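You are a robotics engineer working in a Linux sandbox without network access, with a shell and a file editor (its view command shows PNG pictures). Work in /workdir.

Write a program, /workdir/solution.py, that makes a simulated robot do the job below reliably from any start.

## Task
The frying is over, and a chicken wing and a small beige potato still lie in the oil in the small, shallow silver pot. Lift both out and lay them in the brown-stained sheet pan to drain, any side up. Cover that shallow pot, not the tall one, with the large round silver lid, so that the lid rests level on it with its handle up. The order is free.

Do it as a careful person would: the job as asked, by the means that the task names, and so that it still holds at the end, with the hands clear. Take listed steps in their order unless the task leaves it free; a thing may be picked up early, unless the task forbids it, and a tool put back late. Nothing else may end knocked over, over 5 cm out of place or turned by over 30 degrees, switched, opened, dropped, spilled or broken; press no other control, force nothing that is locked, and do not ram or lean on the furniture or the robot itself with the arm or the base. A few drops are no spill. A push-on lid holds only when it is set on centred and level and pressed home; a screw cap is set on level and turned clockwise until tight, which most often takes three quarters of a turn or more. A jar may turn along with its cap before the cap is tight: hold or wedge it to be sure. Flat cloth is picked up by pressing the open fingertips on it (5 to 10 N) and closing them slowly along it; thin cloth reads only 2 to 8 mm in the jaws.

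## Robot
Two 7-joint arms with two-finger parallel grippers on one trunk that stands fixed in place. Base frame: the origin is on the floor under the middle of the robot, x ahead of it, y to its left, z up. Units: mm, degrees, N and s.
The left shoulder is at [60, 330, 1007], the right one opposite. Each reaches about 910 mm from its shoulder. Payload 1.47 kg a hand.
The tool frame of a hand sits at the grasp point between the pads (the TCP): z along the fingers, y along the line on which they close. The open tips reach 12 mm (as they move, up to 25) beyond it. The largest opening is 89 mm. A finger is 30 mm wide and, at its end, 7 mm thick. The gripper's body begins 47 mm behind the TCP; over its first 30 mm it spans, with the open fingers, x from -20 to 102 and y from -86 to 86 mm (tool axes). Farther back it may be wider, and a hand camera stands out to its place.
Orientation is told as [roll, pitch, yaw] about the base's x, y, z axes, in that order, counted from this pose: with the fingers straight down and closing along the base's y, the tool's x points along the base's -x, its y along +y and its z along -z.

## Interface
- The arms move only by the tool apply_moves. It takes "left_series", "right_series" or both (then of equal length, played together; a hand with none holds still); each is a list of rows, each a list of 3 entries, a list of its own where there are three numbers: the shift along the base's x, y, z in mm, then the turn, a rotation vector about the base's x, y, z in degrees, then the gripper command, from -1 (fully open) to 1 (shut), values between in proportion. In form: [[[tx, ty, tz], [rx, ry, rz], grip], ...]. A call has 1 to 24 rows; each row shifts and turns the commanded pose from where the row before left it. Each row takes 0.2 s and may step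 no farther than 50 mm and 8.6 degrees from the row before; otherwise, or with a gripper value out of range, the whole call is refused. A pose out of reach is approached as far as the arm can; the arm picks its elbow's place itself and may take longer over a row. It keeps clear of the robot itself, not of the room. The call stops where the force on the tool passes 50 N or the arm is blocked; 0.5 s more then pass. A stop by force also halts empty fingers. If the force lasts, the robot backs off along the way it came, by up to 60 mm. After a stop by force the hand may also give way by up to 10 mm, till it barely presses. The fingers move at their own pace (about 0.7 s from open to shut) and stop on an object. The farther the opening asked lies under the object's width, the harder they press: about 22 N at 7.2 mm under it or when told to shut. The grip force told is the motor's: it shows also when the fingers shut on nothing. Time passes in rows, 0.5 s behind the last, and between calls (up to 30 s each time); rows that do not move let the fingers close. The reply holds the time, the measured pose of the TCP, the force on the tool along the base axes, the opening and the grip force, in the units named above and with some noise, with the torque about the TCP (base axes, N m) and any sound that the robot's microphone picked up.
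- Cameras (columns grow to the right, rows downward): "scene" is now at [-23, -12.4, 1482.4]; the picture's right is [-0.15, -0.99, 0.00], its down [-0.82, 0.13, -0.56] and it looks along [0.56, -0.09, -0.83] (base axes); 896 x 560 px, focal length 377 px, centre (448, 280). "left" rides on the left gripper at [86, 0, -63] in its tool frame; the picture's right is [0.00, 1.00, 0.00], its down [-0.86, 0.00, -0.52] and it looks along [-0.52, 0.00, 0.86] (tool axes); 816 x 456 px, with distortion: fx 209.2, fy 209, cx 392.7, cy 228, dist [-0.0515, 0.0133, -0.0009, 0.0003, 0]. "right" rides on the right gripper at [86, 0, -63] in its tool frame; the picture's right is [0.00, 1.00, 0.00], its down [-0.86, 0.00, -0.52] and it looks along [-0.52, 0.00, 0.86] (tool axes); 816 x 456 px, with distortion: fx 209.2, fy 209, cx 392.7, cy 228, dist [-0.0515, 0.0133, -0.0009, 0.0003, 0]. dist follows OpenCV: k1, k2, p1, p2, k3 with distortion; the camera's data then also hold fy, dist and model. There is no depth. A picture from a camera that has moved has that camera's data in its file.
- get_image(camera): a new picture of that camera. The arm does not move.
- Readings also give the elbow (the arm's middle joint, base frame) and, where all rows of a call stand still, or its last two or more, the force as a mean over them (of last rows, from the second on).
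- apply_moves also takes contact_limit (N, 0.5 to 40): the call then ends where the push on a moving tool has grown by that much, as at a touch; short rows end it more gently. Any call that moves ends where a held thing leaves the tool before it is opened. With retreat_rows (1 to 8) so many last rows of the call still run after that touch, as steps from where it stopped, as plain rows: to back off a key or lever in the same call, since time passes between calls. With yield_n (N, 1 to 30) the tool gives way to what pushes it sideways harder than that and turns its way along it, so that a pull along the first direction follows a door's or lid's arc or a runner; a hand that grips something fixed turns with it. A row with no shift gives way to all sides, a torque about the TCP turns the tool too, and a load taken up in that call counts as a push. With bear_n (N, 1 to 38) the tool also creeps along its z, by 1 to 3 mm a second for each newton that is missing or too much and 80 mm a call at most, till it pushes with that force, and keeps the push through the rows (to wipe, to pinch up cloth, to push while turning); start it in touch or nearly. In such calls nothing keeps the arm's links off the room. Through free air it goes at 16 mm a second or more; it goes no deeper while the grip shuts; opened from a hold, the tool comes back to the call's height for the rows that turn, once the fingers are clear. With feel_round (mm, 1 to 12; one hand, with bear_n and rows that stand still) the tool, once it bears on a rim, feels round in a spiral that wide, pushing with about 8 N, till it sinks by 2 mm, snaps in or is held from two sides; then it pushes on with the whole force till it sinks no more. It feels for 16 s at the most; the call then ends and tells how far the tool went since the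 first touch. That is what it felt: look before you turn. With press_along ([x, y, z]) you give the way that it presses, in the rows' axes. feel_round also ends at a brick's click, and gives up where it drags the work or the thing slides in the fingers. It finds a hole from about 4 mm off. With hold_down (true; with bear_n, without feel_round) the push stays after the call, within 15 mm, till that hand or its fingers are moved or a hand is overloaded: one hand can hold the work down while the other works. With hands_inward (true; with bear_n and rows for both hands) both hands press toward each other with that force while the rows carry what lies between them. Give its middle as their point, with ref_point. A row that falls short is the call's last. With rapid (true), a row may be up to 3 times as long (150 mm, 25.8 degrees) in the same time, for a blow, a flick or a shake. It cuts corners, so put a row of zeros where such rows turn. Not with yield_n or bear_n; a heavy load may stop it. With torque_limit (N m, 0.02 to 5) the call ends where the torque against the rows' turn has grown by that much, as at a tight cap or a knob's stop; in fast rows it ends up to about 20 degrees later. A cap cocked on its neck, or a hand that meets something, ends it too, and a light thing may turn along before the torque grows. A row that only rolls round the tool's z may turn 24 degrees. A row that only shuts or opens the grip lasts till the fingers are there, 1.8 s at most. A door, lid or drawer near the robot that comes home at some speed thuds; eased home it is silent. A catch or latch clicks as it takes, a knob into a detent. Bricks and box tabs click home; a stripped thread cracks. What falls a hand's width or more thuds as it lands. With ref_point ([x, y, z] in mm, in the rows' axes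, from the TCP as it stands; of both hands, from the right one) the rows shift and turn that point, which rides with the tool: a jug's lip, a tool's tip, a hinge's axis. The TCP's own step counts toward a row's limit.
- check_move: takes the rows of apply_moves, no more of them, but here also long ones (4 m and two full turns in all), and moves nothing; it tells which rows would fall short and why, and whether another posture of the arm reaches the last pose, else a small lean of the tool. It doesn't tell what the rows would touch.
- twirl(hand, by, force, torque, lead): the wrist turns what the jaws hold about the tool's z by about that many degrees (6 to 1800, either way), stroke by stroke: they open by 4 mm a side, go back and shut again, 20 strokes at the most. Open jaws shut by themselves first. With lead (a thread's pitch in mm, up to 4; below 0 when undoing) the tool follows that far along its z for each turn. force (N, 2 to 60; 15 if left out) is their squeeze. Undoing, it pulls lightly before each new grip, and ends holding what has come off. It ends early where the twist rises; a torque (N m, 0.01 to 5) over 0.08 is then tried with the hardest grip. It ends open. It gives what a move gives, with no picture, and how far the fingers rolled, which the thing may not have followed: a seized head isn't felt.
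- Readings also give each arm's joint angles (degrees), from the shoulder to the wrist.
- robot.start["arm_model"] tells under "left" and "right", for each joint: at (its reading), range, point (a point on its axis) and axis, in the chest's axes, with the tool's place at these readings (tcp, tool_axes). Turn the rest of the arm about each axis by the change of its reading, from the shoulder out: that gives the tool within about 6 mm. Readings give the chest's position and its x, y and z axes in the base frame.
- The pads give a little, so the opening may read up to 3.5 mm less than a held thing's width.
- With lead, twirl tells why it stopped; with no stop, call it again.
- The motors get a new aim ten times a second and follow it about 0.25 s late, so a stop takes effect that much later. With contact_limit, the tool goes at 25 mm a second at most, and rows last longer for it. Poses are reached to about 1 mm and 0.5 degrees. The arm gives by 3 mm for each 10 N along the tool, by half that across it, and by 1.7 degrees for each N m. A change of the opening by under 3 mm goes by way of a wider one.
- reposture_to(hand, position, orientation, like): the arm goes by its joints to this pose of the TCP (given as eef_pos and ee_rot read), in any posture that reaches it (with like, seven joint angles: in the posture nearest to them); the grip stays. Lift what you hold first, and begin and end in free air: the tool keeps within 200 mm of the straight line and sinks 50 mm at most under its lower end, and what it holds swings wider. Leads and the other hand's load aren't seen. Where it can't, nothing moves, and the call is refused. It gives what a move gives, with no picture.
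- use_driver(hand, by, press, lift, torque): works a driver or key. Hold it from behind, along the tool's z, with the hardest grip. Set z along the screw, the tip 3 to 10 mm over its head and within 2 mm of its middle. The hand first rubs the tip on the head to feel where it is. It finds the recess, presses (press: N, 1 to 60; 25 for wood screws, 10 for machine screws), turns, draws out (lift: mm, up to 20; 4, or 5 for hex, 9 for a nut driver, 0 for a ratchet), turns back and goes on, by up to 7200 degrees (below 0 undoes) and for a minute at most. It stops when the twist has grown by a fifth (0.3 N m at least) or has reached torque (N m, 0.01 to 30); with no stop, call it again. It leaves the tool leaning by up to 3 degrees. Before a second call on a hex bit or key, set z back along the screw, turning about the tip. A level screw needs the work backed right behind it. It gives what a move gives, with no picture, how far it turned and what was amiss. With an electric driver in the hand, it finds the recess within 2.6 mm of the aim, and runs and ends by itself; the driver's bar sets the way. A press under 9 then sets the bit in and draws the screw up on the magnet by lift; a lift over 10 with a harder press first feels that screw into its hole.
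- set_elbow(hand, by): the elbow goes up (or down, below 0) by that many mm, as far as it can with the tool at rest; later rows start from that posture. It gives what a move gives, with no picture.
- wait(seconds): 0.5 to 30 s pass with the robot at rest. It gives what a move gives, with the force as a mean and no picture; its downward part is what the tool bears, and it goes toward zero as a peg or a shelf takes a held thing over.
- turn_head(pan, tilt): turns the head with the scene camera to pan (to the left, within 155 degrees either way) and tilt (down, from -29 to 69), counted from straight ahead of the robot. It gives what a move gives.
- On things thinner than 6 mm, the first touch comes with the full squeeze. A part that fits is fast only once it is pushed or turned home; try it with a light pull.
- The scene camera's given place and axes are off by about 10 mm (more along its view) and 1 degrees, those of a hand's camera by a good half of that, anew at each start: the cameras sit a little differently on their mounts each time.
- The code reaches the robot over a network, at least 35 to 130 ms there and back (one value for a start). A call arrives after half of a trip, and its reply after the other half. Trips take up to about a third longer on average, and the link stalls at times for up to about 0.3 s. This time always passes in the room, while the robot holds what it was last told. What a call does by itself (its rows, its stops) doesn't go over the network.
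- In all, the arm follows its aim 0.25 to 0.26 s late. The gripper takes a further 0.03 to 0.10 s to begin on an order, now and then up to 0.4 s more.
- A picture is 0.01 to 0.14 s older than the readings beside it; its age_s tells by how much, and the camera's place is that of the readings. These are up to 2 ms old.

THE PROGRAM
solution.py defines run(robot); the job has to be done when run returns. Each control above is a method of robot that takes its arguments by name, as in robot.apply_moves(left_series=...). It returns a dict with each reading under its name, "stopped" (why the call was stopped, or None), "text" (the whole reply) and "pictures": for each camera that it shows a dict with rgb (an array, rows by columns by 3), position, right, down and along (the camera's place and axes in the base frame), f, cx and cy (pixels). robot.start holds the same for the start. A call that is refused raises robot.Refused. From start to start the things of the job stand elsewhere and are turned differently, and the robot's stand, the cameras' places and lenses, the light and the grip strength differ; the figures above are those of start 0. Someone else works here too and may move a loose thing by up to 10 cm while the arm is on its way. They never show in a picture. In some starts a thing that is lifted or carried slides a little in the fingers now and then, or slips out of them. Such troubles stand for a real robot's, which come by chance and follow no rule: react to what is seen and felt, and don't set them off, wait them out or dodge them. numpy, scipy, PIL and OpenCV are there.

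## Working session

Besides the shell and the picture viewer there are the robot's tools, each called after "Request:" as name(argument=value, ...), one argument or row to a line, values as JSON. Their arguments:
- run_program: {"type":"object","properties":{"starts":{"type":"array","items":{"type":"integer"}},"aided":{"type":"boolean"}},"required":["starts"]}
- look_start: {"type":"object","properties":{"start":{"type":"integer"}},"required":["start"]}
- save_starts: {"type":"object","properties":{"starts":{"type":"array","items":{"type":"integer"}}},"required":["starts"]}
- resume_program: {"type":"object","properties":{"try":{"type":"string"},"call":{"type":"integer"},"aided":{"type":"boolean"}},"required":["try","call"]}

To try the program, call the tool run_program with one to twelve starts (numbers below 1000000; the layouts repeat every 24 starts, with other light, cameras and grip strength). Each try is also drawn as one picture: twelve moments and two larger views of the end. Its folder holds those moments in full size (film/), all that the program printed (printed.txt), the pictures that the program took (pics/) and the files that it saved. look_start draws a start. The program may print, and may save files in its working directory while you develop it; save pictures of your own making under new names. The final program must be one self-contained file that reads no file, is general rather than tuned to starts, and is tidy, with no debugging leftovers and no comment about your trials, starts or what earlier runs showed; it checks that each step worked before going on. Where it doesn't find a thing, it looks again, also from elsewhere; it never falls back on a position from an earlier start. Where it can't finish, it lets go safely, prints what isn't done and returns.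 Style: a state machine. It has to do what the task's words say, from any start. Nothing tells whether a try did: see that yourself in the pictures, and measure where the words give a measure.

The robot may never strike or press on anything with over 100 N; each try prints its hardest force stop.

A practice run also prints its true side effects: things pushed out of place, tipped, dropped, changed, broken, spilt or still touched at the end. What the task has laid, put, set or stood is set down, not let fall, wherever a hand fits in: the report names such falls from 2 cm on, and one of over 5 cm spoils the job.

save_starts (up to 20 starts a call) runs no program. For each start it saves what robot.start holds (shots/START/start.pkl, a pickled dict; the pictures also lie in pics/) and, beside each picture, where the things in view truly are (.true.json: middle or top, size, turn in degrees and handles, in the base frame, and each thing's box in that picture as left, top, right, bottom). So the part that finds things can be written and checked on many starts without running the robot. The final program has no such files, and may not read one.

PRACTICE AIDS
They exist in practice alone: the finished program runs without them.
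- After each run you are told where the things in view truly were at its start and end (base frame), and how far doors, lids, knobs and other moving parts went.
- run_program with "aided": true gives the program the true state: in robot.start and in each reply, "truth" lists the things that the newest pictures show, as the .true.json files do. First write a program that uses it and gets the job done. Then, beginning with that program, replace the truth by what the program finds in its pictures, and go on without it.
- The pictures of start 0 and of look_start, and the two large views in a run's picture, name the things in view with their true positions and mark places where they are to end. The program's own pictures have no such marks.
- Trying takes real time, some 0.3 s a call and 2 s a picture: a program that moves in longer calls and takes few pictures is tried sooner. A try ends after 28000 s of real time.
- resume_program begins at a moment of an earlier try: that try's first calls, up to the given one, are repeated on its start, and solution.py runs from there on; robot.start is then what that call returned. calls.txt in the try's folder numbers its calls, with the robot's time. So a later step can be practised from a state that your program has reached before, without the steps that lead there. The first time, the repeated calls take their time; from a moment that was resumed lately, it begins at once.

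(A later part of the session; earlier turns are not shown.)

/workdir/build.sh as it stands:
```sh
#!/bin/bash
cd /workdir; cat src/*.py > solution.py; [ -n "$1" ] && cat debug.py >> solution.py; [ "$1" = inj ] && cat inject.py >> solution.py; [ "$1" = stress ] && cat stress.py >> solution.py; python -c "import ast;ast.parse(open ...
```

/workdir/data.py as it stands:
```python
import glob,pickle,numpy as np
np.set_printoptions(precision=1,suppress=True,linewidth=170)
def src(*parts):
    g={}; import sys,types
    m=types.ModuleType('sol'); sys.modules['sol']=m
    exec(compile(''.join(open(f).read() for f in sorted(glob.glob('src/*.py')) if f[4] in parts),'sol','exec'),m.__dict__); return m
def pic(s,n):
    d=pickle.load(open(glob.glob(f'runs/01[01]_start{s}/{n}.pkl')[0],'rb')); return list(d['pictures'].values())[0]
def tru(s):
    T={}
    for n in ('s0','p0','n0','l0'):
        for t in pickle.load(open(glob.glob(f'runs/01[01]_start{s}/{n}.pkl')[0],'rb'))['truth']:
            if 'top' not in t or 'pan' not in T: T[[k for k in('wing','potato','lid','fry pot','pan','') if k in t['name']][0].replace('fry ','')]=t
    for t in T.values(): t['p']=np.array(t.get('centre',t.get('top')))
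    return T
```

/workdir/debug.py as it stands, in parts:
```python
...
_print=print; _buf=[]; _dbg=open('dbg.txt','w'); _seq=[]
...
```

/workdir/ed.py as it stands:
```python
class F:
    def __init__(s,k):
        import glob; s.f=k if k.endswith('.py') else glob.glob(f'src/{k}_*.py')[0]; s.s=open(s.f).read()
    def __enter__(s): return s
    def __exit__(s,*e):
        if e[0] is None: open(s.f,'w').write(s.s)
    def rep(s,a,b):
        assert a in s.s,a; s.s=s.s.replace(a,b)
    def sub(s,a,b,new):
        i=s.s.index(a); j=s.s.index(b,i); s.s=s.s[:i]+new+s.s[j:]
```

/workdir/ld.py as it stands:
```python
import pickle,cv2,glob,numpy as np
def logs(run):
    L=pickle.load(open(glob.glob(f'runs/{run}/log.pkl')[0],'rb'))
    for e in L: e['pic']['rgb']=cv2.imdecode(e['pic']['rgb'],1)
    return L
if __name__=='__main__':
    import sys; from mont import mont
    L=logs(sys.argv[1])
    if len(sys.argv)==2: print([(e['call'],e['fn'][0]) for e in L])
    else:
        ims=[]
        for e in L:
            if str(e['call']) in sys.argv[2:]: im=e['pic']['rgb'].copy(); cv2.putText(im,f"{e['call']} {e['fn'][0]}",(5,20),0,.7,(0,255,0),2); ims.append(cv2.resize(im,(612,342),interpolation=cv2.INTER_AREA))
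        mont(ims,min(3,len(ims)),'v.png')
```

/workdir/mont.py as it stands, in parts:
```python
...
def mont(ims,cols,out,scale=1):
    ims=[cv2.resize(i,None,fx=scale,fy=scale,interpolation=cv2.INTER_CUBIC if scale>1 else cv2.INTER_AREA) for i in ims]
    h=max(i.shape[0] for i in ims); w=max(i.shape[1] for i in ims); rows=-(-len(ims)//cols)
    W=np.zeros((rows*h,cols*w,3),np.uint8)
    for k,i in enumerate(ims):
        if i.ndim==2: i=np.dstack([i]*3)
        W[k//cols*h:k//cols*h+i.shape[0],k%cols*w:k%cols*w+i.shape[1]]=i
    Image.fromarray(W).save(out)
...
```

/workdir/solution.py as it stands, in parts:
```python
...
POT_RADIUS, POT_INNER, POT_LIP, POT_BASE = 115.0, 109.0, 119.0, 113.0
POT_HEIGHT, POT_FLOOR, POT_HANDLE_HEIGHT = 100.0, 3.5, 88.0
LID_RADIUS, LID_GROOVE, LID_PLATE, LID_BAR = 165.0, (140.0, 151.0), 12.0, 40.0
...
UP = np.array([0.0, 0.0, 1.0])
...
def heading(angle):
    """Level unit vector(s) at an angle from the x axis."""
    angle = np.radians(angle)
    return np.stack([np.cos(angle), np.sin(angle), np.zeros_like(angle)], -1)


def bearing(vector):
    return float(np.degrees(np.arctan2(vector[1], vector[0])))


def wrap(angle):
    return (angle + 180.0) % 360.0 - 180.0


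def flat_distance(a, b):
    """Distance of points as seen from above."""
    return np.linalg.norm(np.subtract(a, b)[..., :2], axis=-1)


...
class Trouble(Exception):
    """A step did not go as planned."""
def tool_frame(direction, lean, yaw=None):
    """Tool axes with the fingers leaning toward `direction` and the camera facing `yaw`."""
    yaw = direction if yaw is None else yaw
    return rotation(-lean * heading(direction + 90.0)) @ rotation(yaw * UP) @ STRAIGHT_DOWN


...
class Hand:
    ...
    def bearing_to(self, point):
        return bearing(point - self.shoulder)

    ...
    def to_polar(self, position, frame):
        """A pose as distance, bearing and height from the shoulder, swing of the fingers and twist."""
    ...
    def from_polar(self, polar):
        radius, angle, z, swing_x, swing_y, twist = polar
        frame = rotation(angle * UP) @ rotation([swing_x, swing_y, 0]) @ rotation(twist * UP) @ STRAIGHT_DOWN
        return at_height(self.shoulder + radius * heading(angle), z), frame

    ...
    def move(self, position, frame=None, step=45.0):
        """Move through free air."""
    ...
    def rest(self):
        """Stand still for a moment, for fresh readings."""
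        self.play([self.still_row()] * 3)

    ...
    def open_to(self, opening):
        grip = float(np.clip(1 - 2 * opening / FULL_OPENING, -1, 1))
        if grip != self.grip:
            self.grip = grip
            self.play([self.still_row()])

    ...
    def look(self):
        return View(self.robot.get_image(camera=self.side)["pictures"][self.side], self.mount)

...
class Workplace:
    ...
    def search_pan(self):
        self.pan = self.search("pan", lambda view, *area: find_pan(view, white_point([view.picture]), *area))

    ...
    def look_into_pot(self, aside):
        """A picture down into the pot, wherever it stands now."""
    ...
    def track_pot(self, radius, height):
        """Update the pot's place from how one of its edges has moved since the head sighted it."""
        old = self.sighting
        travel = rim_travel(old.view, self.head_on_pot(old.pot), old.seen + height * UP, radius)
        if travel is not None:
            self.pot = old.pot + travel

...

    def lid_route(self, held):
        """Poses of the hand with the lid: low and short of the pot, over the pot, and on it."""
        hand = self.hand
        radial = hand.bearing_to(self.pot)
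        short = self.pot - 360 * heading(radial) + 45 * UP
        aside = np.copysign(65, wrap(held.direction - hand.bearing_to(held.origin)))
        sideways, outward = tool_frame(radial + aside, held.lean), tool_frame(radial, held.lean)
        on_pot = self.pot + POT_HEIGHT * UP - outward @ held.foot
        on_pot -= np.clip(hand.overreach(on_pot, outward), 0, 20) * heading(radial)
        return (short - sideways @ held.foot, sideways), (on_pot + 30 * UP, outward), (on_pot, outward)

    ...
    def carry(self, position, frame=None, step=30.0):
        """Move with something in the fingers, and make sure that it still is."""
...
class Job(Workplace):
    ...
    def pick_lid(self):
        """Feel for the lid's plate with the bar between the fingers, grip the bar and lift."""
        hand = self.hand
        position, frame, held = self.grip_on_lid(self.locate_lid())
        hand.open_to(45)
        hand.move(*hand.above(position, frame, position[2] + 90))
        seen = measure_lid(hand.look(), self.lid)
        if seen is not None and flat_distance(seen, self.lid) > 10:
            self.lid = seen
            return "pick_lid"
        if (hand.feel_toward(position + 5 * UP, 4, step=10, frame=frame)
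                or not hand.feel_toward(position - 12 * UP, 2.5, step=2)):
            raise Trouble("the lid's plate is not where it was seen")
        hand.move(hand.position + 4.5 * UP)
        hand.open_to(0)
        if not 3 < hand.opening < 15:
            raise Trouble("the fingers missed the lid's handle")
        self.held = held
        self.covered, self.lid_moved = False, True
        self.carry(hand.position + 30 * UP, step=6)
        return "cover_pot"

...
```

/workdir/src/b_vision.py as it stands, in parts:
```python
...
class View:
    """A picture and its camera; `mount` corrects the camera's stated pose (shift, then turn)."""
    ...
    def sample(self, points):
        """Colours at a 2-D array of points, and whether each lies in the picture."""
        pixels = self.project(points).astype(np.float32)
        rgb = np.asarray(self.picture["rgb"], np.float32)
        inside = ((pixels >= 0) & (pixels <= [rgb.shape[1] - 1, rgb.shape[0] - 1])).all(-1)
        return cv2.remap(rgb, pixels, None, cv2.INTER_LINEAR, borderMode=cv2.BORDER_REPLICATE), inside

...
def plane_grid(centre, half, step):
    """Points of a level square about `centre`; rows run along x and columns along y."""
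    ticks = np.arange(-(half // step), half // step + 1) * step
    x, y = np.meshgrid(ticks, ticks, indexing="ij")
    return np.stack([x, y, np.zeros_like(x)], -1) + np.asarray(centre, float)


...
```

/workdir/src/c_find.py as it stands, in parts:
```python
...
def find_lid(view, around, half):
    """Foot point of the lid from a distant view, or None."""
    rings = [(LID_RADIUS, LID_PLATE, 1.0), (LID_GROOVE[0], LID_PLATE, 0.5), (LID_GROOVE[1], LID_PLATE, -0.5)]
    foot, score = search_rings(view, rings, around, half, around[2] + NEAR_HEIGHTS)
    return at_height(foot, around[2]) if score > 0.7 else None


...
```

Request:
run_program(
  starts=[480004,480018,480014,480000,480001,480002,480007,480008,480011,480013,480021,480022],
)

```text
start 480004: the program ran to its end; ended at 213 s after 133 calls; force stops 0; side effects: none; picture: runs/032_start480004/film.png
truly, at the start (base frame, mm): stained sheet pan top [408.0, 758.0, 755.0], turned -90.0 degrees; new potato middle [899.0, 436.0, 771.0], turned -90.0 degrees; pot lid middle [442.0, 305.0, 775.0], turned -56.0 degrees; shallow fry pot middle [850.0, 440.0, 802.0], turned 0.0 degrees
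truly, at the end (base frame, mm): chicken wing middle [370.0, 797.0, 771.0], turned -118.0 degrees; stained sheet pan top [408.0, 758.0, 755.0], turned -90.0 degrees; new potato middle [462.0, 724.0, 771.0], turned -32.0 degrees; pot lid middle [851.0, 439.0, 875.0], turned -172.0 degrees; shallow fry pot middle [850.0, 440.0, 802.0], turned 0.0 degrees
truly, parts that move: yellow lighter trigger slides from 0 (shut) to 9 (open) mm: -0 at the start, -0 to -0 on the way, -0 at the end
done

start 480018: the program ran to its end; ended at 215 s after 136 calls; force stops 0; side effects: none; picture: runs/032_start480018/film.png
truly, at the start (base frame, mm): stained sheet pan top [408.0, 758.0, 755.0], turned -90.0 degrees; new potato middle [899.0, 436.0, 771.0], turned -90.0 degrees; pot lid middle [448.0, 309.0, 775.0], turned 12.0 degrees; shallow fry pot middle [850.0, 440.0, 802.0], turned 0.0 degrees
truly, at the end (base frame, mm): chicken wing middle [359.0, 718.0, 771.0], turned -124.0 degrees; stained sheet pan top [408.0, 758.0, 755.0], turned -90.0 degrees; new potato middle [459.0, 718.0, 771.0], turned -36.0 degrees; pot lid middle [846.0, 441.0, 875.0], turned -172.0 degrees; shallow fry pot middle [850.0, 440.0, 802.0], turned 0.0 degrees
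truly, parts that move: yellow lighter trigger slides from 0 (shut) to 9 (open) mm: -0 at the start, -0 to -0 on the way, -0 at the end
done

start 480014: the program ran to its end; ended at 245 s after 147 calls; force stops 0; side effects: none; picture: runs/032_start480014/film.png
truly, at the start (base frame, mm): stained sheet pan top [707.0, 328.0, 755.0], turned 43.0 degrees; new potato middle [944.0, -327.0, 771.0], turned -135.0 degrees; pot lid middle [508.0, -41.0, 775.0], turned 111.0 degrees; shallow fry pot middle [912.0, -290.0, 802.0], turned -45.0 degrees
truly, at the end (base frame, mm): chicken wing middle [721.0, 180.0, 771.0], turned 176.0 degrees; stained sheet pan top [707.0, 328.0, 755.0], turned 43.0 degrees; new potato middle [671.0, 277.0, 773.0], turned -42.0 degrees; pot lid middle [908.0, -296.0, 875.0], turned 2.0 degrees; shallow fry pot middle [909.0, -296.0, 802.0], turned -50.0 degrees
truly, parts that move: yellow lighter trigger slides from 0 (shut) to 9 (open) mm: -0 at the start, -0 to -0 on the way, -0 at the end
done

start 480000: the program ran to its end; ended at 201 s after 125 calls; force stops 0; side effects: none; picture: runs/032_start480000/film.png
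truly, at the start (base frame, mm): stained sheet pan top [718.0, 0.0, 755.0], turned -135.0 degrees; new potato middle [838.0, -575.0, 771.0], turned -135.0 degrees; pot lid middle [316.0, -210.0, 775.0], turned -64.0 degrees; shallow fry pot middle [806.0, -537.0, 802.0], turned -45.0 degrees
truly, at the end (base frame, mm): chicken wing middle [632.0, 21.0, 771.0], turned -155.0 degrees; stained sheet pan top [718.0, 0.0, 755.0], turned -135.0 degrees; new potato middle [743.0, -56.0, 771.0], turned -62.0 degrees; pot lid middle [807.0, -538.0, 875.0], turned -16.0 degrees; shallow fry pot middle [806.0, -537.0, 802.0], turned -45.0 degrees
truly, parts that move: yellow lighter trigger slides from 0 (shut) to 9 (open) mm: -0 at the start, -0 to -0 on the way, -0 at the end; thermometer spring clip turns from -8 (shut) to 30 (open) degrees: -5.7 at the start, -5.7 to -5.7 on the way, -5.7 at the end
done

start 480001: the program ran to its end; ended at 203 s after 124 calls; force stops 0; side effects: none; picture: runs/032_start480001/film.png
truly, at the start (base frame, mm): stained sheet pan top [754.0, 106.0, 755.0], turned -135.0 degrees; new potato middle [873.0, -469.0, 771.0], turned -135.0 degrees; pot lid middle [375.0, -155.0, 775.0], turned -37.0 degrees; shallow fry pot middle [842.0, -431.0, 802.0], turned -45.0 degrees; stained sheet pan middle [754.0, 106.0, 765.0], turned -134.0 degrees
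truly, at the end (base frame, mm): chicken wing middle [667.0, 130.0, 771.0], turned -149.0 degrees; stained sheet pan top [754.0, 106.0, 755.0], turned -135.0 degrees; new potato middle [778.0, 59.0, 771.0], turned -56.0 degrees; pot lid middle [841.0, -431.0, 875.0], turned -8.0 degrees; shallow fry pot middle [842.0, -431.0, 802.0], turned -45.0 degrees
truly, parts that move: yellow lighter trigger slides from 0 (shut) to 9 (open) mm: -0 at the start, -0 to -0 on the way, -0 at the end
done

start 480002: the program ran to its end; ended at 198 s after 126 calls; force stops 0; side effects: none; picture: runs/032_start480002/film.png
truly, at the start (base frame, mm): stained sheet pan top [683.0, -35.0, 755.0], turned -135.0 degrees; new potato middle [803.0, -610.0, 771.0], turned -135.0 degrees; pot lid middle [342.0, -243.0, 775.0], turned -52.0 degrees; shallow fry pot middle [771.0, -573.0, 802.0], turned -45.0 degrees
truly, at the end (base frame, mm): chicken wing middle [597.0, -1.0, 771.0], turned -151.0 degrees; stained sheet pan top [683.0, -35.0, 755.0], turned -135.0 degrees; new potato middle [706.0, -80.0, 771.0], turned -54.0 degrees; pot lid middle [774.0, -571.0, 875.0], turned -19.0 degrees; shallow fry pot middle [771.0, -573.0, 802.0], turned -45.0 degrees
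truly, parts that move: yellow lighter trigger slides from 0 (shut) to 9 (open) mm: -0 at the start, -0 to -0 on the way, -0 at the end; thermometer spring clip turns from -8 (shut) to 30 (open) degrees: -5.7 at the start, -5.7 to -5.7 on the way, -5.7 at the end
done

start 480007: the program ran to its end; ended at 216 s after 136 calls; force stops 0; side effects: none; picture: runs/032_start480007/film.png
truly, at the start (base frame, mm): stained sheet pan top [683.0, -35.0, 755.0], turned -135.0 degrees; new potato middle [803.0, -611.0, 771.0], turned -135.0 degrees; pot lid middle [292.0, -249.0, 775.0], turned 86.0 degrees; shallow fry pot middle [771.0, -573.0, 802.0], turned -45.0 degrees; stained sheet pan middle [683.0, -35.0, 765.0], turned -134.0 degrees
truly, at the end (base frame, mm): chicken wing middle [601.0, -5.0, 771.0], turned -150.0 degrees; stained sheet pan top [683.0, -35.0, 755.0], turned -135.0 degrees; new potato middle [709.0, -86.0, 771.0], turned -54.0 degrees; pot lid middle [774.0, -573.0, 875.0], turned -19.0 degrees; shallow fry pot middle [771.0, -573.0, 802.0], turned -45.0 degrees
truly, parts that move: yellow lighter trigger slides from 0 (shut) to 9 (open) mm: -0 at the start, -0 to -0 on the way, -0 at the end; thermometer spring clip turns from -8 (shut) to 30 (open) degrees: -5.7 at the start, -5.7 to -5.7 on the way, -5.7 at the end
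done

start 480008: the program ran to its end; ended at 199 s after 130 calls; force stops 0; side effects: none; picture: runs/032_start480008/film.png
truly, at the start (base frame, mm): chicken wing middle [738.0, -544.0, 772.0], turned -135.0 degrees; stained sheet pan top [683.0, -35.0, 755.0], turned -135.0 degrees; new potato middle [803.0, -610.0, 771.0], turned -135.0 degrees; pot lid middle [327.0, -327.0, 775.0], turned 126.0 degrees; shallow fry pot middle [771.0, -573.0, 802.0], turned -45.0 degrees
truly, at the end (base frame, mm): chicken wing middle [608.0, -12.0, 771.0], turned -155.0 degrees; stained sheet pan top [683.0, -35.0, 755.0], turned -135.0 degrees; new potato middle [705.0, -83.0, 771.0], turned -60.0 degrees; pot lid middle [771.0, -574.0, 875.0], turned 161.0 degrees; shallow fry pot middle [771.0, -573.0, 802.0], turned -45.0 degrees
truly, parts that move: yellow lighter trigger slides from 0 (shut) to 9 (open) mm: -0 at the start, -0 to -0 on the way, -0 at the end; thermometer spring clip turns from -8 (shut) to 30 (open) degrees: -5.7 at the start, -5.7 to -5.7 on the way, -5.7 at the end
done

start 480011: the program ran to its end; ended at 223 s after 142 calls; force stops 0; side effects: none; picture: runs/032_start480011/film.png
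truly, at the start (base frame, mm): chicken wing middle [808.0, -402.0, 772.0], turned -135.0 degrees; stained sheet pan top [754.0, 106.0, 755.0], turned -135.0 degrees; new potato middle [873.0, -469.0, 771.0], turned -135.0 degrees; pot lid middle [484.0, -232.0, 775.0], turned -34.0 degrees; shallow fry pot middle [842.0, -431.0, 802.0], turned -45.0 degrees
truly, at the end (base frame, mm): chicken wing middle [694.0, 101.0, 772.0], turned -107.0 degrees; stained sheet pan top [754.0, 106.0, 755.0], turned -135.0 degrees; new potato middle [788.0, 41.0, 773.0], turned -65.0 degrees; pot lid middle [841.0, -430.0, 875.0], turned -7.0 degrees; shallow fry pot middle [842.0, -431.0, 802.0], turned -45.0 degrees
truly, parts that move: yellow lighter trigger slides from 0 (shut) to 9 (open) mm: -0 at the start, -0 to -0 on the way, -0 at the end; thermometer spring clip turns from -8 (shut) to 30 (open) degrees: -5.7 at the start, -5.7 to -5.7 on the way, -5.7 at the end
cover_pot: the move was stopped: stopped in row 8 (right hand): the held thing left the tool; the commanded pose is now the measured one
check_lid: the lid is not on the pot
done

start 480013: the program ran to its end; ended at 196 s after 122 calls; force stops 0; side effects: none; picture: runs/032_start480013/film.png
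truly, at the start (base frame, mm): stained sheet pan top [683.0, -35.0, 755.0], turned -135.0 degrees; new potato middle [803.0, -611.0, 771.0], turned -135.0 degrees; pot lid middle [281.0, -224.0, 775.0], turned 137.0 degrees; shallow fry pot middle [771.0, -573.0, 802.0], turned -45.0 degrees
truly, at the end (base frame, mm): chicken wing middle [611.0, 3.0, 771.0], turned -155.0 degrees; stained sheet pan top [683.0, -35.0, 755.0], turned -135.0 degrees; new potato middle [698.0, -90.0, 771.0], turned -54.0 degrees; pot lid middle [770.0, -573.0, 875.0], turned 161.0 degrees; shallow fry pot middle [771.0, -573.0, 802.0], turned -45.0 degrees
truly, parts that move: yellow lighter trigger slides from 0 (shut) to 9 (open) mm: -0 at the start, -0 to -0 on the way, -0 at the end; thermometer spring clip turns from -8 (shut) to 30 (open) degrees: -5.7 at the start, -5.7 to -5.7 on the way, -5.7 at the end
done

start 480021: the program ran to its end; ended at 199 s after 125 calls; force stops 0; side effects: none; picture: runs/032_start480021/film.png
truly, at the start (base frame, mm): stained sheet pan top [754.0, 106.0, 755.0], turned -135.0 degrees; new potato middle [873.0, -469.0, 771.0], turned -135.0 degrees; pot lid middle [524.0, -242.0, 775.0], turned -132.0 degrees; shallow fry pot middle [842.0, -431.0, 802.0], turned -45.0 degrees
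truly, at the end (base frame, mm): chicken wing middle [684.0, 119.0, 771.0], turned -127.0 degrees; stained sheet pan top [754.0, 106.0, 755.0], turned -135.0 degrees; new potato middle [783.0, 49.0, 771.0], turned -56.0 degrees; pot lid middle [841.0, -430.0, 875.0], turned -7.0 degrees; shallow fry pot middle [842.0, -431.0, 802.0], turned -45.0 degrees
truly, parts that move: yellow lighter trigger slides from 0 (shut) to 9 (open) mm: -0 at the start, -0 to -0 on the way, -0 at the end; thermometer spring clip turns from -8 (shut) to 30 (open) degrees: -5.7 at the start, -5.7 to -5.7 on the way, -5.7 at the end
done

start 480022: the program ran to its end; ended at 206 s after 123 calls; force stops 0; side effects: none; picture: runs/032_start480022/film.png
truly, at the start (base frame, mm): stained sheet pan top [754.0, 106.0, 755.0], turned -135.0 degrees; new potato middle [873.0, -469.0, 771.0], turned -135.0 degrees; pot lid middle [358.0, -147.0, 775.0], turned 62.0 degrees; shallow fry pot middle [842.0, -431.0, 802.0], turned -45.0 degrees
truly, at the end (base frame, mm): chicken wing middle [681.0, 114.0, 771.0], turned -148.0 degrees; stained sheet pan top [754.0, 106.0, 755.0], turned -135.0 degrees; new potato middle [792.0, 44.0, 771.0], turned -66.0 degrees; pot lid middle [844.0, -431.0, 875.0], turned 173.0 degrees; shallow fry pot middle [842.0, -431.0, 802.0], turned -45.0 degrees
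truly, parts that move: yellow lighter trigger slides from 0 (shut) to 9 (open) mm: -0 at the start, -0 to -0 on the way, -0 at the end; thermometer spring clip turns from -8 (shut) to 30 (open) degrees: -5.7 at the start, -5.7 to -5.7 on the way, -5.7 at the end
done
```

View /workdir/runs/032_start480011/film.png

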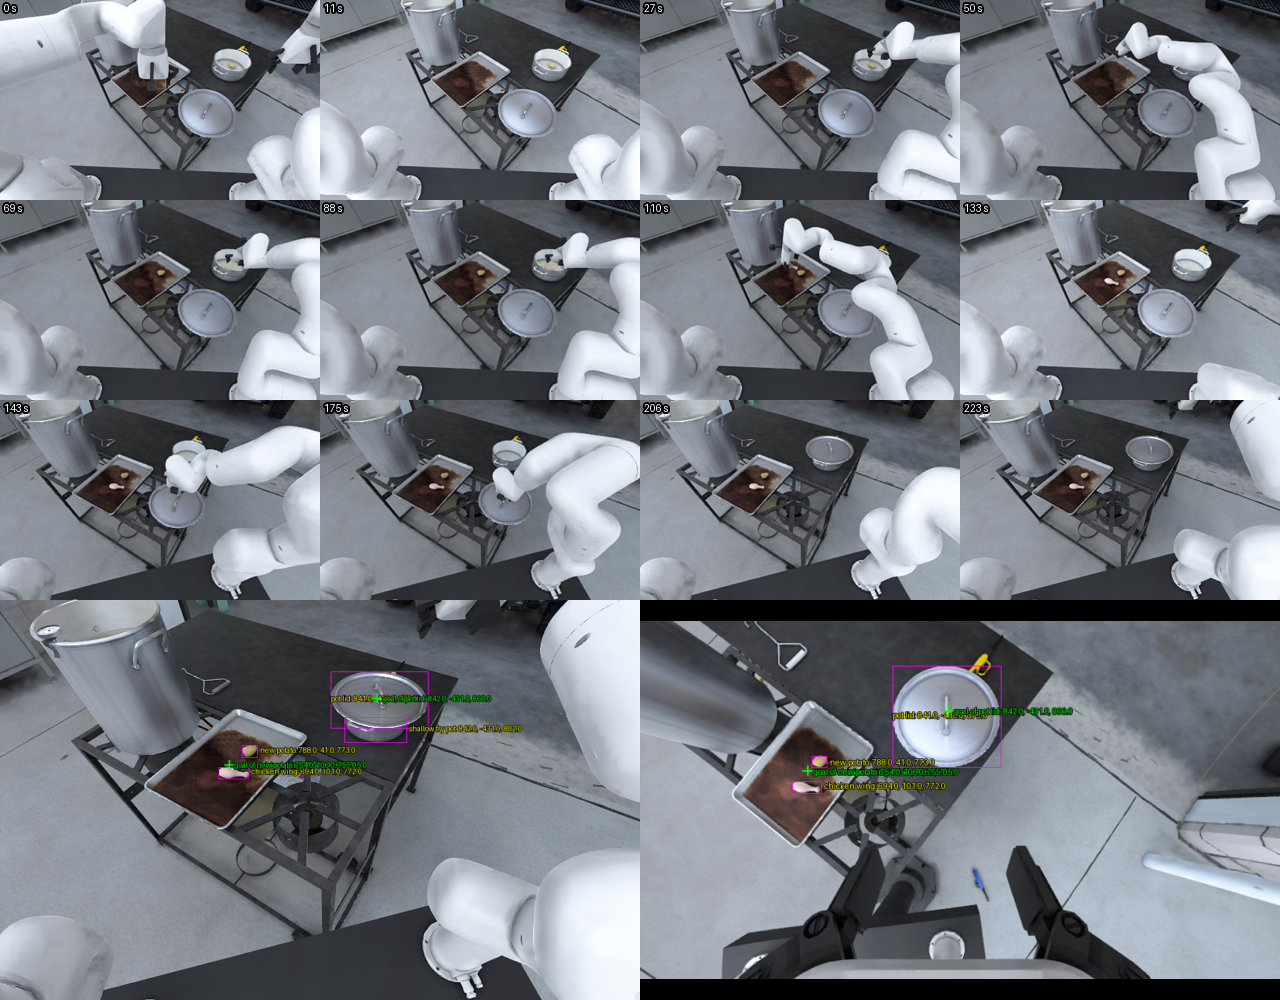

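```bash
cd /workdir; sed -n '88,125p' runs/032_start480011/calls.txt | cut -c1-170; grep -n -i "left the tool" runs/022_start333345/printed.txt | cut -c1-200
```

```text
88 139.0 s apply_moves
89 139.1 s get_image
90 139.2 s check_move
91 140.8 s apply_moves
92 142.8 s apply_moves
93 142.9 s get_image
94 147.0 s apply_moves
95 149.1 s apply_moves
96 150.4 s apply_moves
97 151.5 s apply_moves
98 153.3 s apply_moves
99 155.5 s apply_moves
100 156.7 s apply_moves
101 157.9 s apply_moves
102 159.4 s apply_moves
103 160.6 s apply_moves
104 163.3 s apply_moves
105 163.4 s get_image
106 163.5 s get_image
107 167.0 s apply_moves
108 167.1 s get_image
109 167.2 s check_move
110 168.4 s apply_moves
111 170.5 s apply_moves
112 170.6 s get_image
113 174.6 s apply_moves
114 176.5 s apply_moves
115 177.5 s apply_moves
116 178.9 s apply_moves
117 180.6 s apply_moves
118 182.4 s apply_moves
119 183.5 s turn_head
120 183.5 s get_image
121 185.4 s apply_moves
122 189.5 s apply_moves
123 191.2 s apply_moves
124 192.5 s apply_moves
125 193.5 s apply_moves
2:recover ! stop 109 stopped in row 1 (right hand): the held thing left the tool; the commanded pose is now the measured one
```

```bash
cd /workdir && cat > t22.py <<'EOF'
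from data import *; from ld import logs; from mont import mont; import cv2
S=src('a','b','c','d','e','f')
ims=[]
for r in ('022_start11868','022_start73418','022_start51237','022_start618340','022_start123462','022_start250014'):
    L=logs(r); e=L[0]; v=S.View(e['pic']); pot=[x['pot'] for x in L if x['pot'] is not None][-1]
    c=np.array([600,pot[1]*0.5,pot[2]]); G=S.plane_grid(c,560,2.0); im=v.sample(G)[0].astype(np.uint8)[::-1,::-1].copy()
    px=lambda p:(int(280-(p[1]-c[1])/2),int(280-(p[0]-c[0])/2))
    sh=np.array([60,330*np.sign(pot[1]),0]); u=(pot-sh)*[1,1,0]; u/=np.linalg.norm(u); short=pot-360*u
    lid=S.find_lid(v,np.array([500,0,pot[2]]),850)
    cv2.line(im,px(lid),px(short),(0,255,0),1); cv2.line(im,px(short),px(pot),(255,0,0),1); cv2.circle(im,px(short),82,(0,255,0),1); cv2.circle(im,px(pot),57,(255,0,0),1)
    ims.append(im)
mont(ims,3,'v.png')
EOF
python t22.py
```

```text
(no output)
```

View /workdir/v.png

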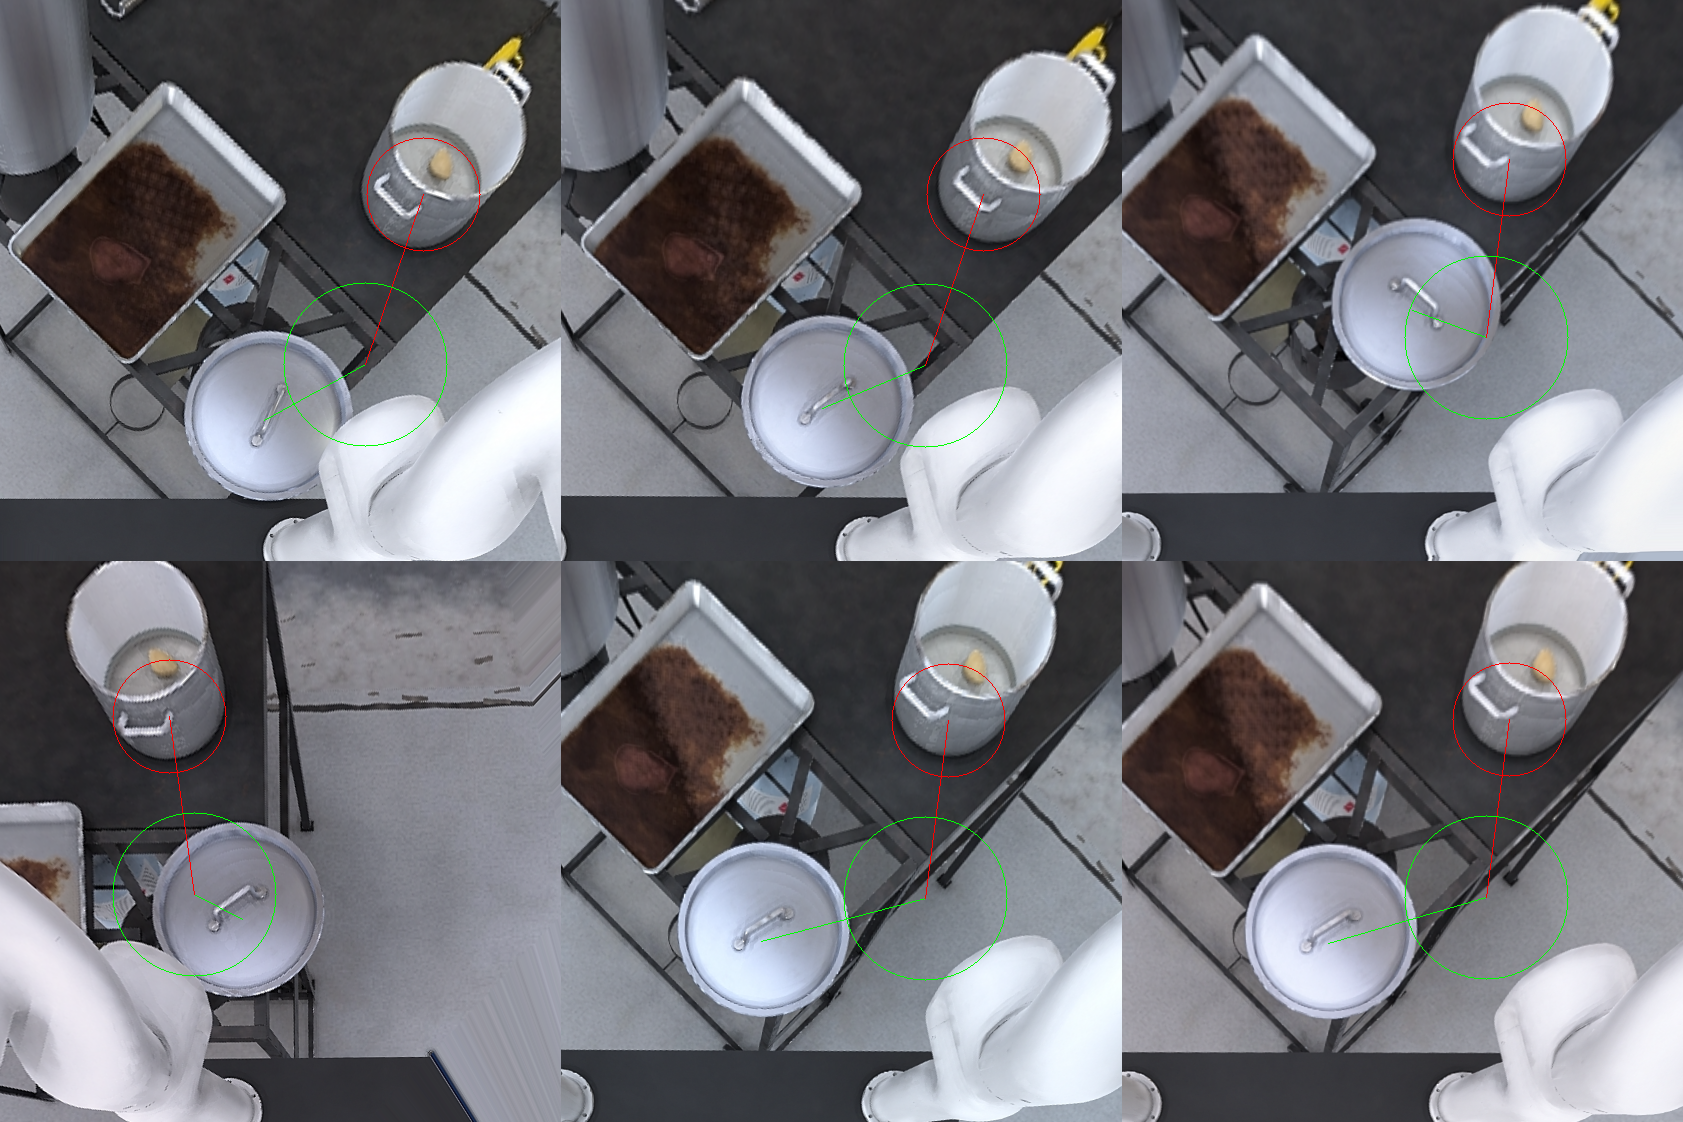

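```bash
cd /workdir && cp -r src src_v32 && cat > e1.py <<'EOF'
from ed import F
with F('f') as f:
    f.rep('''    def lid_route(self, held):
        """Poses of the hand with the lid: low and short of the pot, over the pot, and on it."""
        hand = self.hand
        radial = hand.bearing_to(self.pot)
        short = self.pot - 360 * heading(radial) + 45 * UP
        aside = np.copysign(65, wrap(held.direction - hand.bearing_to(held.origin)))
        sideways, outward = tool_frame(radial + aside, held.lean), tool_frame(radial, held.lean)
''','''    def short_of_pot(self, origin):
        """A place between the lid's, the pan's and the pot's, so that the work surface is under it."""
        for share in (0.25, 0.12, 0.0):
            place = self.pot + 350 * heading(bearing(origin + share * (self.pan.centre - origin) - self.pot))
            if all(flat_distance(place, piece.core) > LID_RADIUS + 70 for piece in self.in_pan.values()):
                break
        return place

    def lid_route(self, held):
        """Poses of the hand with the lid: low and short of the pot, over the pot, and on it."""
        hand = self.hand
        radial = hand.bearing_to(self.pot)
        short = self.short_of_pot(held.origin) + 45 * UP
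        aside = np.copysign(65, wrap(held.direction - hand.bearing_to(held.origin)))
        sideways, outward = tool_frame(hand.bearing_to(short) + aside, held.lean), tool_frame(radial, held.lean)
''')
    f.rep('''            self.lid = seen
            return "pick_lid"
''','''            self.lid = seen
            return "pick_lid"
        self.track_pot(POT_LIP, POT_HEIGHT)
''')
EOF
PYTHONPATH=. python e1.py && cat > lidtest.py <<'EOF'


DROPS={}
def inject(job,spy):
    out=open('stress.txt','w')
    def log(*a): _print(*a,file=out,flush=True)
    def skip():
        if job.pan is None: job.search_pan()
        job.look_into_pot(0.0); job.lost={'potato','wing'}
        return 'return_pot'
    job.inspect_pot=skip
    ml=cv2.matchTemplate
    def mt(f,p,m):
        s=ml(f,p,m); n=s/np.sum(p**2); i=np.unravel_index(n.argmax(),n.shape); log('track',_seq[-1],f'{n.max():.2f}',np.array(i)*2-150); return s
    cv2.matchTemplate=mt
    todo=list(DROPS.get(tuple(np.round(spy.T['lid'][0][:2]/4).astype(int)),DROPS.get(None,[]))); carry=job.carry; cnt=Counter(); full={}
    see=spy.see
    def see2(d):
        see(d)
        for t in d.get('truth') or []:
            if 'lid' in t['name']: full.update(t)
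    spy.see=see2
    def c(position,frame=None,step=30.0):
        h=job.hand; frame=h.frame if frame is None else frame
        if _seq[-1]=='cover_pot' and flat_distance(position,job.pot)<60 and flat_distance(h.position,job.pot)>200 and todo:
            d=todo.pop(0)
            for s in np.linspace(0,1,101):
                p,f=h.from_polar(h.to_polar(h.position,h.frame)*(1-s)+s*h.to_polar(position,frame))
                if flat_distance(p+f@job.held.foot,job.pot)<d: break
            h.move(p,f,step); h.open_to(40); h.rest(); h.open_to(0); job.last_held_at=h.position; h.look()
            log('drop at',d,'->',full['centre'],'d',flat_distance(full['centre'],job.pot).round(),'tilt',full['tilt'],'pot moved',flat_distance(spy.T['pot'][0],job.pot).round()); raise Trouble('(injected slip)')
        carry(position,frame,step)
        log(_seq[-1],'q',np.round(h.reading[h.side+'_joint angles']),'lid tilt',full['tilt'])
    job.carry=c
EOF
./build.sh dev; cat lidtest.py >> solution.py
```

```text
1569 solution.py
```

Request:
run_program(
  starts=[0,1,4,7,8,11,13,14,18,21],
  aided=true,
)

```text
start 0: the program ran to its end; ended at 98 s after 63 calls; force stops 0; side effects: none; picture: runs/033_start0/film.png
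truly, at the start (base frame, mm): chicken wing middle [773.0, -508.0, 772.0], turned -135.0 degrees; stained sheet pan top [718.0, 0.0, 755.0], turned -135.0 degrees; new potato middle [838.0, -575.0, 771.0], turned -135.0 degrees; pot lid middle [316.0, -210.0, 775.0], turned -64.0 degrees; shallow fry pot middle [806.0, -537.0, 802.0], turned -45.0 degrees
truly, at the end (base frame, mm): stained sheet pan top [718.0, 0.0, 755.0], turned -135.0 degrees; new potato middle [838.0, -575.0, 771.0], turned -135.0 degrees; pot lid middle [805.0, -536.0, 875.0], turned -15.0 degrees; shallow fry pot middle [806.0, -537.0, 802.0], turned -45.0 degrees
truly, parts that move: yellow lighter trigger slides from 0 (shut) to 9 (open) mm: -0 at the start, -0 to -0 on the way, -0 at the end
 not done: the potato is not in the pan; the wing is not in the pan
 C r s PL CV cl c

start 1: the program ran to its end; ended at 102 s after 63 calls; force stops 0; side effects: none; picture: runs/033_start1/film.png
truly, at the start (base frame, mm): stained sheet pan top [754.0, 106.0, 755.0], turned -135.0 degrees; new potato middle [873.0, -469.0, 771.0], turned -135.0 degrees; pot lid middle [375.0, -155.0, 775.0], turned -37.0 degrees; shallow fry pot middle [842.0, -431.0, 802.0], turned -45.0 degrees
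truly, at the end (base frame, mm): stained sheet pan top [754.0, 106.0, 755.0], turned -135.0 degrees; new potato middle [874.0, -469.0, 771.0], turned -135.0 degrees; pot lid middle [842.0, -432.0, 875.0], turned -8.0 degrees; shallow fry pot middle [842.0, -431.0, 802.0], turned -45.0 degrees
truly, parts that move: yellow lighter trigger slides from 0 (shut) to 9 (open) mm: -0 at the start, -0 to -0 on the way, -0 at the end
 not done: the potato is not in the pan; the wing is not in the pan
 C r s PL CV cl c

start 4: the program ran to its end; ended at 117 s after 73 calls; force stops 0; side effects: none; picture: runs/033_start4/film.png
truly, at the start (base frame, mm): stained sheet pan top [408.0, 758.0, 755.0], turned -90.0 degrees; new potato middle [899.0, 436.0, 771.0], turned -90.0 degrees; pot lid middle [442.0, 305.0, 775.0], turned -56.0 degrees; shallow fry pot middle [850.0, 440.0, 802.0], turned 0.0 degrees; stained sheet pan middle [408.0, 758.0, 765.0], turned -89.0 degrees
truly, at the end (base frame, mm): stained sheet pan top [408.0, 758.0, 755.0], turned -90.0 degrees; pot lid middle [850.0, 441.0, 875.0], turned -172.0 degrees; shallow fry pot middle [850.0, 440.0, 802.0], turned 0.0 degrees
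truly, parts that move: yellow lighter trigger slides from 0 (shut) to 9 (open) mm: -0 at the start, -0 to -0 on the way, -0 at the end
 not done: the potato is not in the pan; the wing is not in the pan
 C r s PL CV cl c

start 7: the program ran to its end; ended at 98 s after 63 calls; force stops 0; side effects: none; picture: runs/033_start7/film.png
truly, at the start (base frame, mm): stained sheet pan top [683.0, -35.0, 755.0], turned -135.0 degrees; new potato middle [803.0, -611.0, 771.0], turned -135.0 degrees; pot lid middle [292.0, -249.0, 775.0], turned 86.0 degrees; shallow fry pot middle [771.0, -573.0, 802.0], turned -45.0 degrees; stained sheet pan middle [683.0, -35.0, 765.0], turned -134.0 degrees
truly, at the end (base frame, mm): stained sheet pan top [683.0, -35.0, 755.0], turned -135.0 degrees; new potato middle [803.0, -611.0, 771.0], turned -135.0 degrees; pot lid middle [771.0, -573.0, 875.0], turned -19.0 degrees; shallow fry pot middle [771.0, -573.0, 802.0], turned -45.0 degrees
truly, parts that move: yellow lighter trigger slides from 0 (shut) to 9 (open) mm: -0 at the start, -0 to -0 on the way, -0 at the end
 not done: the potato is not in the pan; the wing is not in the pan
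 C r s PL CV cl c

start 8: the program ran to its end; ended at 94 s after 63 calls; force stops 0; side effects: none; picture: runs/033_start8/film.png
truly, at the start (base frame, mm): chicken wing middle [738.0, -544.0, 772.0], turned -135.0 degrees; stained sheet pan top [683.0, -35.0, 755.0], turned -135.0 degrees; new potato middle [803.0, -610.0, 771.0], turned -135.0 degrees; pot lid middle [327.0, -327.0, 775.0], turned 126.0 degrees; shallow fry pot middle [771.0, -573.0, 802.0], turned -45.0 degrees
truly, at the end (base frame, mm): stained sheet pan top [683.0, -35.0, 755.0], turned -135.0 degrees; new potato middle [803.0, -610.0, 771.0], turned -135.0 degrees; pot lid middle [771.0, -572.0, 875.0], turned 161.0 degrees; shallow fry pot middle [771.0, -573.0, 802.0], turned -45.0 degrees
truly, parts that move: yellow lighter trigger slides from 0 (shut) to 9 (open) mm: -0 at the start, -0 to -0 on the way, -0 at the end
 not done: the potato is not in the pan; the wing is not in the pan
 C r s PL CV cl c

start 11: the program ran to its end; ended at 98 s after 63 calls; force stops 0; side effects: none; picture: runs/033_start11/film.png
truly, at the start (base frame, mm): stained sheet pan top [754.0, 106.0, 755.0], turned -135.0 degrees; new potato middle [873.0, -469.0, 771.0], turned -135.0 degrees; pot lid middle [484.0, -232.0, 775.0], turned -34.0 degrees; shallow fry pot middle [842.0, -431.0, 802.0], turned -45.0 degrees
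truly, at the end (base frame, mm): stained sheet pan top [754.0, 106.0, 755.0], turned -135.0 degrees; new potato middle [874.0, -469.0, 771.0], turned -135.0 degrees; pot lid middle [841.0, -431.0, 875.0], turned -7.0 degrees; shallow fry pot middle [842.0, -431.0, 802.0], turned -45.0 degrees
truly, parts that move: yellow lighter trigger slides from 0 (shut) to 9 (open) mm: -0 at the start, -0 to -0 on the way, -0 at the end
 not done: the potato is not in the pan; the wing is not in the pan
 C r s PL CV cl c

start 13: the program ran to its end; ended at 101 s after 63 calls; force stops 0; side effects: none; picture: runs/033_start13/film.png
truly, at the start (base frame, mm): stained sheet pan top [683.0, -35.0, 755.0], turned -135.0 degrees; new potato middle [803.0, -611.0, 771.0], turned -135.0 degrees; pot lid middle [281.0, -224.0, 775.0], turned 137.0 degrees; shallow fry pot middle [771.0, -573.0, 802.0], turned -45.0 degrees; stained sheet pan middle [683.0, -35.0, 765.0], turned -134.0 degrees
truly, at the end (base frame, mm): stained sheet pan top [683.0, -35.0, 755.0], turned -135.0 degrees; new potato middle [803.0, -611.0, 771.0], turned -135.0 degrees; pot lid middle [773.0, -573.0, 875.0], turned 161.0 degrees; shallow fry pot middle [771.0, -573.0, 802.0], turned -45.0 degrees
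truly, parts that move: yellow lighter trigger slides from 0 (shut) to 9 (open) mm: -0 at the start, -0 to -0 on the way, -0 at the end
 not done: the potato is not in the pan; the wing is not in the pan
 C r s PL CV cl c

start 14: the program ran to its end; ended at 102 s after 63 calls; force stops 0; side effects: none; picture: runs/033_start14/film.png
truly, at the start (base frame, mm): stained sheet pan top [707.0, 328.0, 755.0], turned 43.0 degrees; new potato middle [944.0, -328.0, 771.0], turned -135.0 degrees; pot lid middle [508.0, -41.0, 775.0], turned 111.0 degrees; shallow fry pot middle [912.0, -290.0, 802.0], turned -45.0 degrees; stained sheet pan middle [707.0, 328.0, 765.0], turned 44.0 degrees
truly, at the end (base frame, mm): stained sheet pan top [707.0, 328.0, 755.0], turned 43.0 degrees; pot lid middle [913.0, -290.0, 875.0], turned 2.0 degrees; shallow fry pot middle [912.0, -290.0, 802.0], turned -45.0 degrees
truly, parts that move: yellow lighter trigger slides from 0 (shut) to 9 (open) mm: -0 at the start, -0 to -0 on the way, -0 at the end
 not done: the potato is not in the pan; the wing is not in the pan
 C r s PL CV cl c

start 18: the program ran to its end; ended at 124 s after 73 calls; force stops 0; side effects: none; picture: runs/033_start18/film.png
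truly, at the start (base frame, mm): stained sheet pan top [408.0, 758.0, 755.0], turned -90.0 degrees; new potato middle [899.0, 436.0, 771.0], turned -90.0 degrees; pot lid middle [448.0, 309.0, 775.0], turned 12.0 degrees; shallow fry pot middle [850.0, 440.0, 802.0], turned 0.0 degrees
truly, at the end (base frame, mm): stained sheet pan top [408.0, 758.0, 755.0], turned -90.0 degrees; pot lid middle [850.0, 442.0, 875.0], turned -172.0 degrees; shallow fry pot middle [850.0, 440.0, 802.0], turned 0.0 degrees
truly, parts that move: yellow lighter trigger slides from 0 (shut) to 9 (open) mm: -0 at the start, -0 to -0 on the way, -0 at the end
 not done: the potato is not in the pan; the wing is not in the pan
 C r s PL CV cl c

start 21: the program ran to its end; ended at 102 s after 63 calls; force stops 0; side effects: none; picture: runs/033_start21/film.png
truly, at the start (base frame, mm): stained sheet pan top [754.0, 106.0, 755.0], turned -135.0 degrees; new potato middle [873.0, -469.0, 771.0], turned -135.0 degrees; pot lid middle [524.0, -242.0, 775.0], turned -132.0 degrees; shallow fry pot middle [842.0, -431.0, 802.0], turned -45.0 degrees
truly, at the end (base frame, mm): stained sheet pan top [754.0, 106.0, 755.0], turned -135.0 degrees; new potato middle [874.0, -469.0, 771.0], turned -135.0 degrees; pot lid middle [838.0, -432.0, 875.0], turned -7.0 degrees; shallow fry pot middle [842.0, -431.0, 802.0], turned -45.0 degrees
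truly, parts that move: yellow lighter trigger slides from 0 (shut) to 9 (open) mm: -0 at the start, -0 to -0 on the way, -0 at the end
 not done: the potato is not in the pan; the wing is not in the pan
 C r s PL CV cl c
```

```bash
cd /workdir && for s in 0 1 4 7 8 11 13 14 18 21; do echo "$s: $(grep -v pick_lid.q runs/033_start$s/stress.txt | sed 's/cover_pot//; s/  */ /g' | tr '\n' '|')"; done; cat > t23.py <<'EOF'
from ld import logs; from mont import mont; import cv2,sys
ims=[]
for s in sys.argv[2:]:
    for e in [e for e in logs(f'{sys.argv[1]}_start{s}') if 'track_pot' in e['fn']][:2]:
        im=cv2.resize(e['pic']['rgb'],(448,280),interpolation=cv2.INTER_AREA); cv2.putText(im,f"{s} {e['fn'][3]}",(5,20),0,.6,(0,255,0),2); ims.append(im)
mont(ims,4,'v.png')
EOF
python t23.py 033 0 1 4 7 8 11 14 21
```

```text
0: track pick_lid 0.98 [0 0]| q [-100. -39. 107. 126. 30. 39. 51.] lid tilt 0|track 0.28 [0 0]| q [-90. -35. 92. 122. 24. 50. 52.] lid tilt 0| q [-176. -65. 125. 45. 53. 68. -17.] lid tilt 0|track check_lid 0.62 [0 0]|
1: track pick_lid 0.98 [0 0]| q [-98. -41. 114. 119. 25. 38. 56.] lid tilt 0|track 0.55 [0 0]| q [-90. -36. 103. 115. 18. 48. 57.] lid tilt 0| q [-170. -59. 142. 50. 38. 57. -13.] lid tilt 0|track check_lid 0.61 [0 0]|
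4: track pick_lid 0.53 [0 0]| q [-98. -62. 94. 135. 54. 46. 38.] lid tilt 0|track 0.73 [0 0]| q [-94. -61. 80. 131. 45. 57. 39.] lid tilt 0| q [-166. -64. 127. 50. 55. 58. -19.] lid tilt 3|track check_lid 0.64 [0 0]|
7: track pick_lid 0.97 [0 0]| q [ 10. 8. -13. 132. 25. 37. -89.] lid tilt 0|track 0.37 [0 0]| q [ 9. -1. -14. 128. 17. 50. -81.] lid tilt 0| q [ -8. 56. -25. 48. 22. 66. -8.] lid tilt 0|track check_lid 0.63 [0 0]|
8: track pick_lid 0.99 [0 0]| q [-45. 9. 49. 135. -32. 39. 94.] lid tilt 1|track 0.32 [ 2 92]| q [-46. -6. 49. 131. -11. 49. 77.] lid tilt 1| q [-36. 59. 42. 48. -38. 69. 14.] lid tilt 1|track check_lid 0.67 [0 0]|
11: track pick_lid 0.72 [0 0]| q [-111. -30. 130. 118. 1. 35. 72.] lid tilt 0|track 0.29 [0 0]| q [-105. -21. 123. 113. -5. 47. 73.] lid tilt 0| q [-170. -60. 139. 48. 41. 59. -14.] lid tilt 0|track check_lid 0.63 [0 0]|
13: track pick_lid 0.98 [0 0]| q [-27. 10. 33. 131. -30. 39. 93.] lid tilt 0|track 0.24 [0 0]| q [-28. -1. 34. 127. -17. 50. 80.] lid tilt 0| q [-32. 56. 29. 49. -27. 66. 10.] lid tilt 1|track check_lid 0.65 [0 0]|
14: track pick_lid 0.77 [0 0]| q [-16. 47. 40. 93. 24. 41. -97.] lid tilt 0|track 0.79 [0 0]| q [-18. 39. 41. 90. 24. 49. -91.] lid tilt 0| q [ 7. 60. -9. 53. 13. 24. -6.] lid tilt 0|track check_lid 0.66 [0 0]|
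18: track pick_lid 0.47 [0 0]| q [ -56. 6. 35. 137. 38. 36. -104.] lid tilt 1|track 0.98 [0 0]| q [-56. -6. 33. 133. 37. 52. -99.] lid tilt 1| q [-13. 55. 10. 51. -11. 48. 4.] lid tilt 2|track check_lid 0.63 [0 0]|
21: track pick_lid 0.36 [0 0]| q [-11. 28. 37. 110. -52. 52. 107.] lid tilt 1|track 0.15 [104 48]| q [-15. 20. 43. 107. -43. 59. 98.] lid tilt 1| q [-26. 61. 43. 50. -43. 58. 15.] lid tilt 1|track check_lid 0.59 [0 0]|
```

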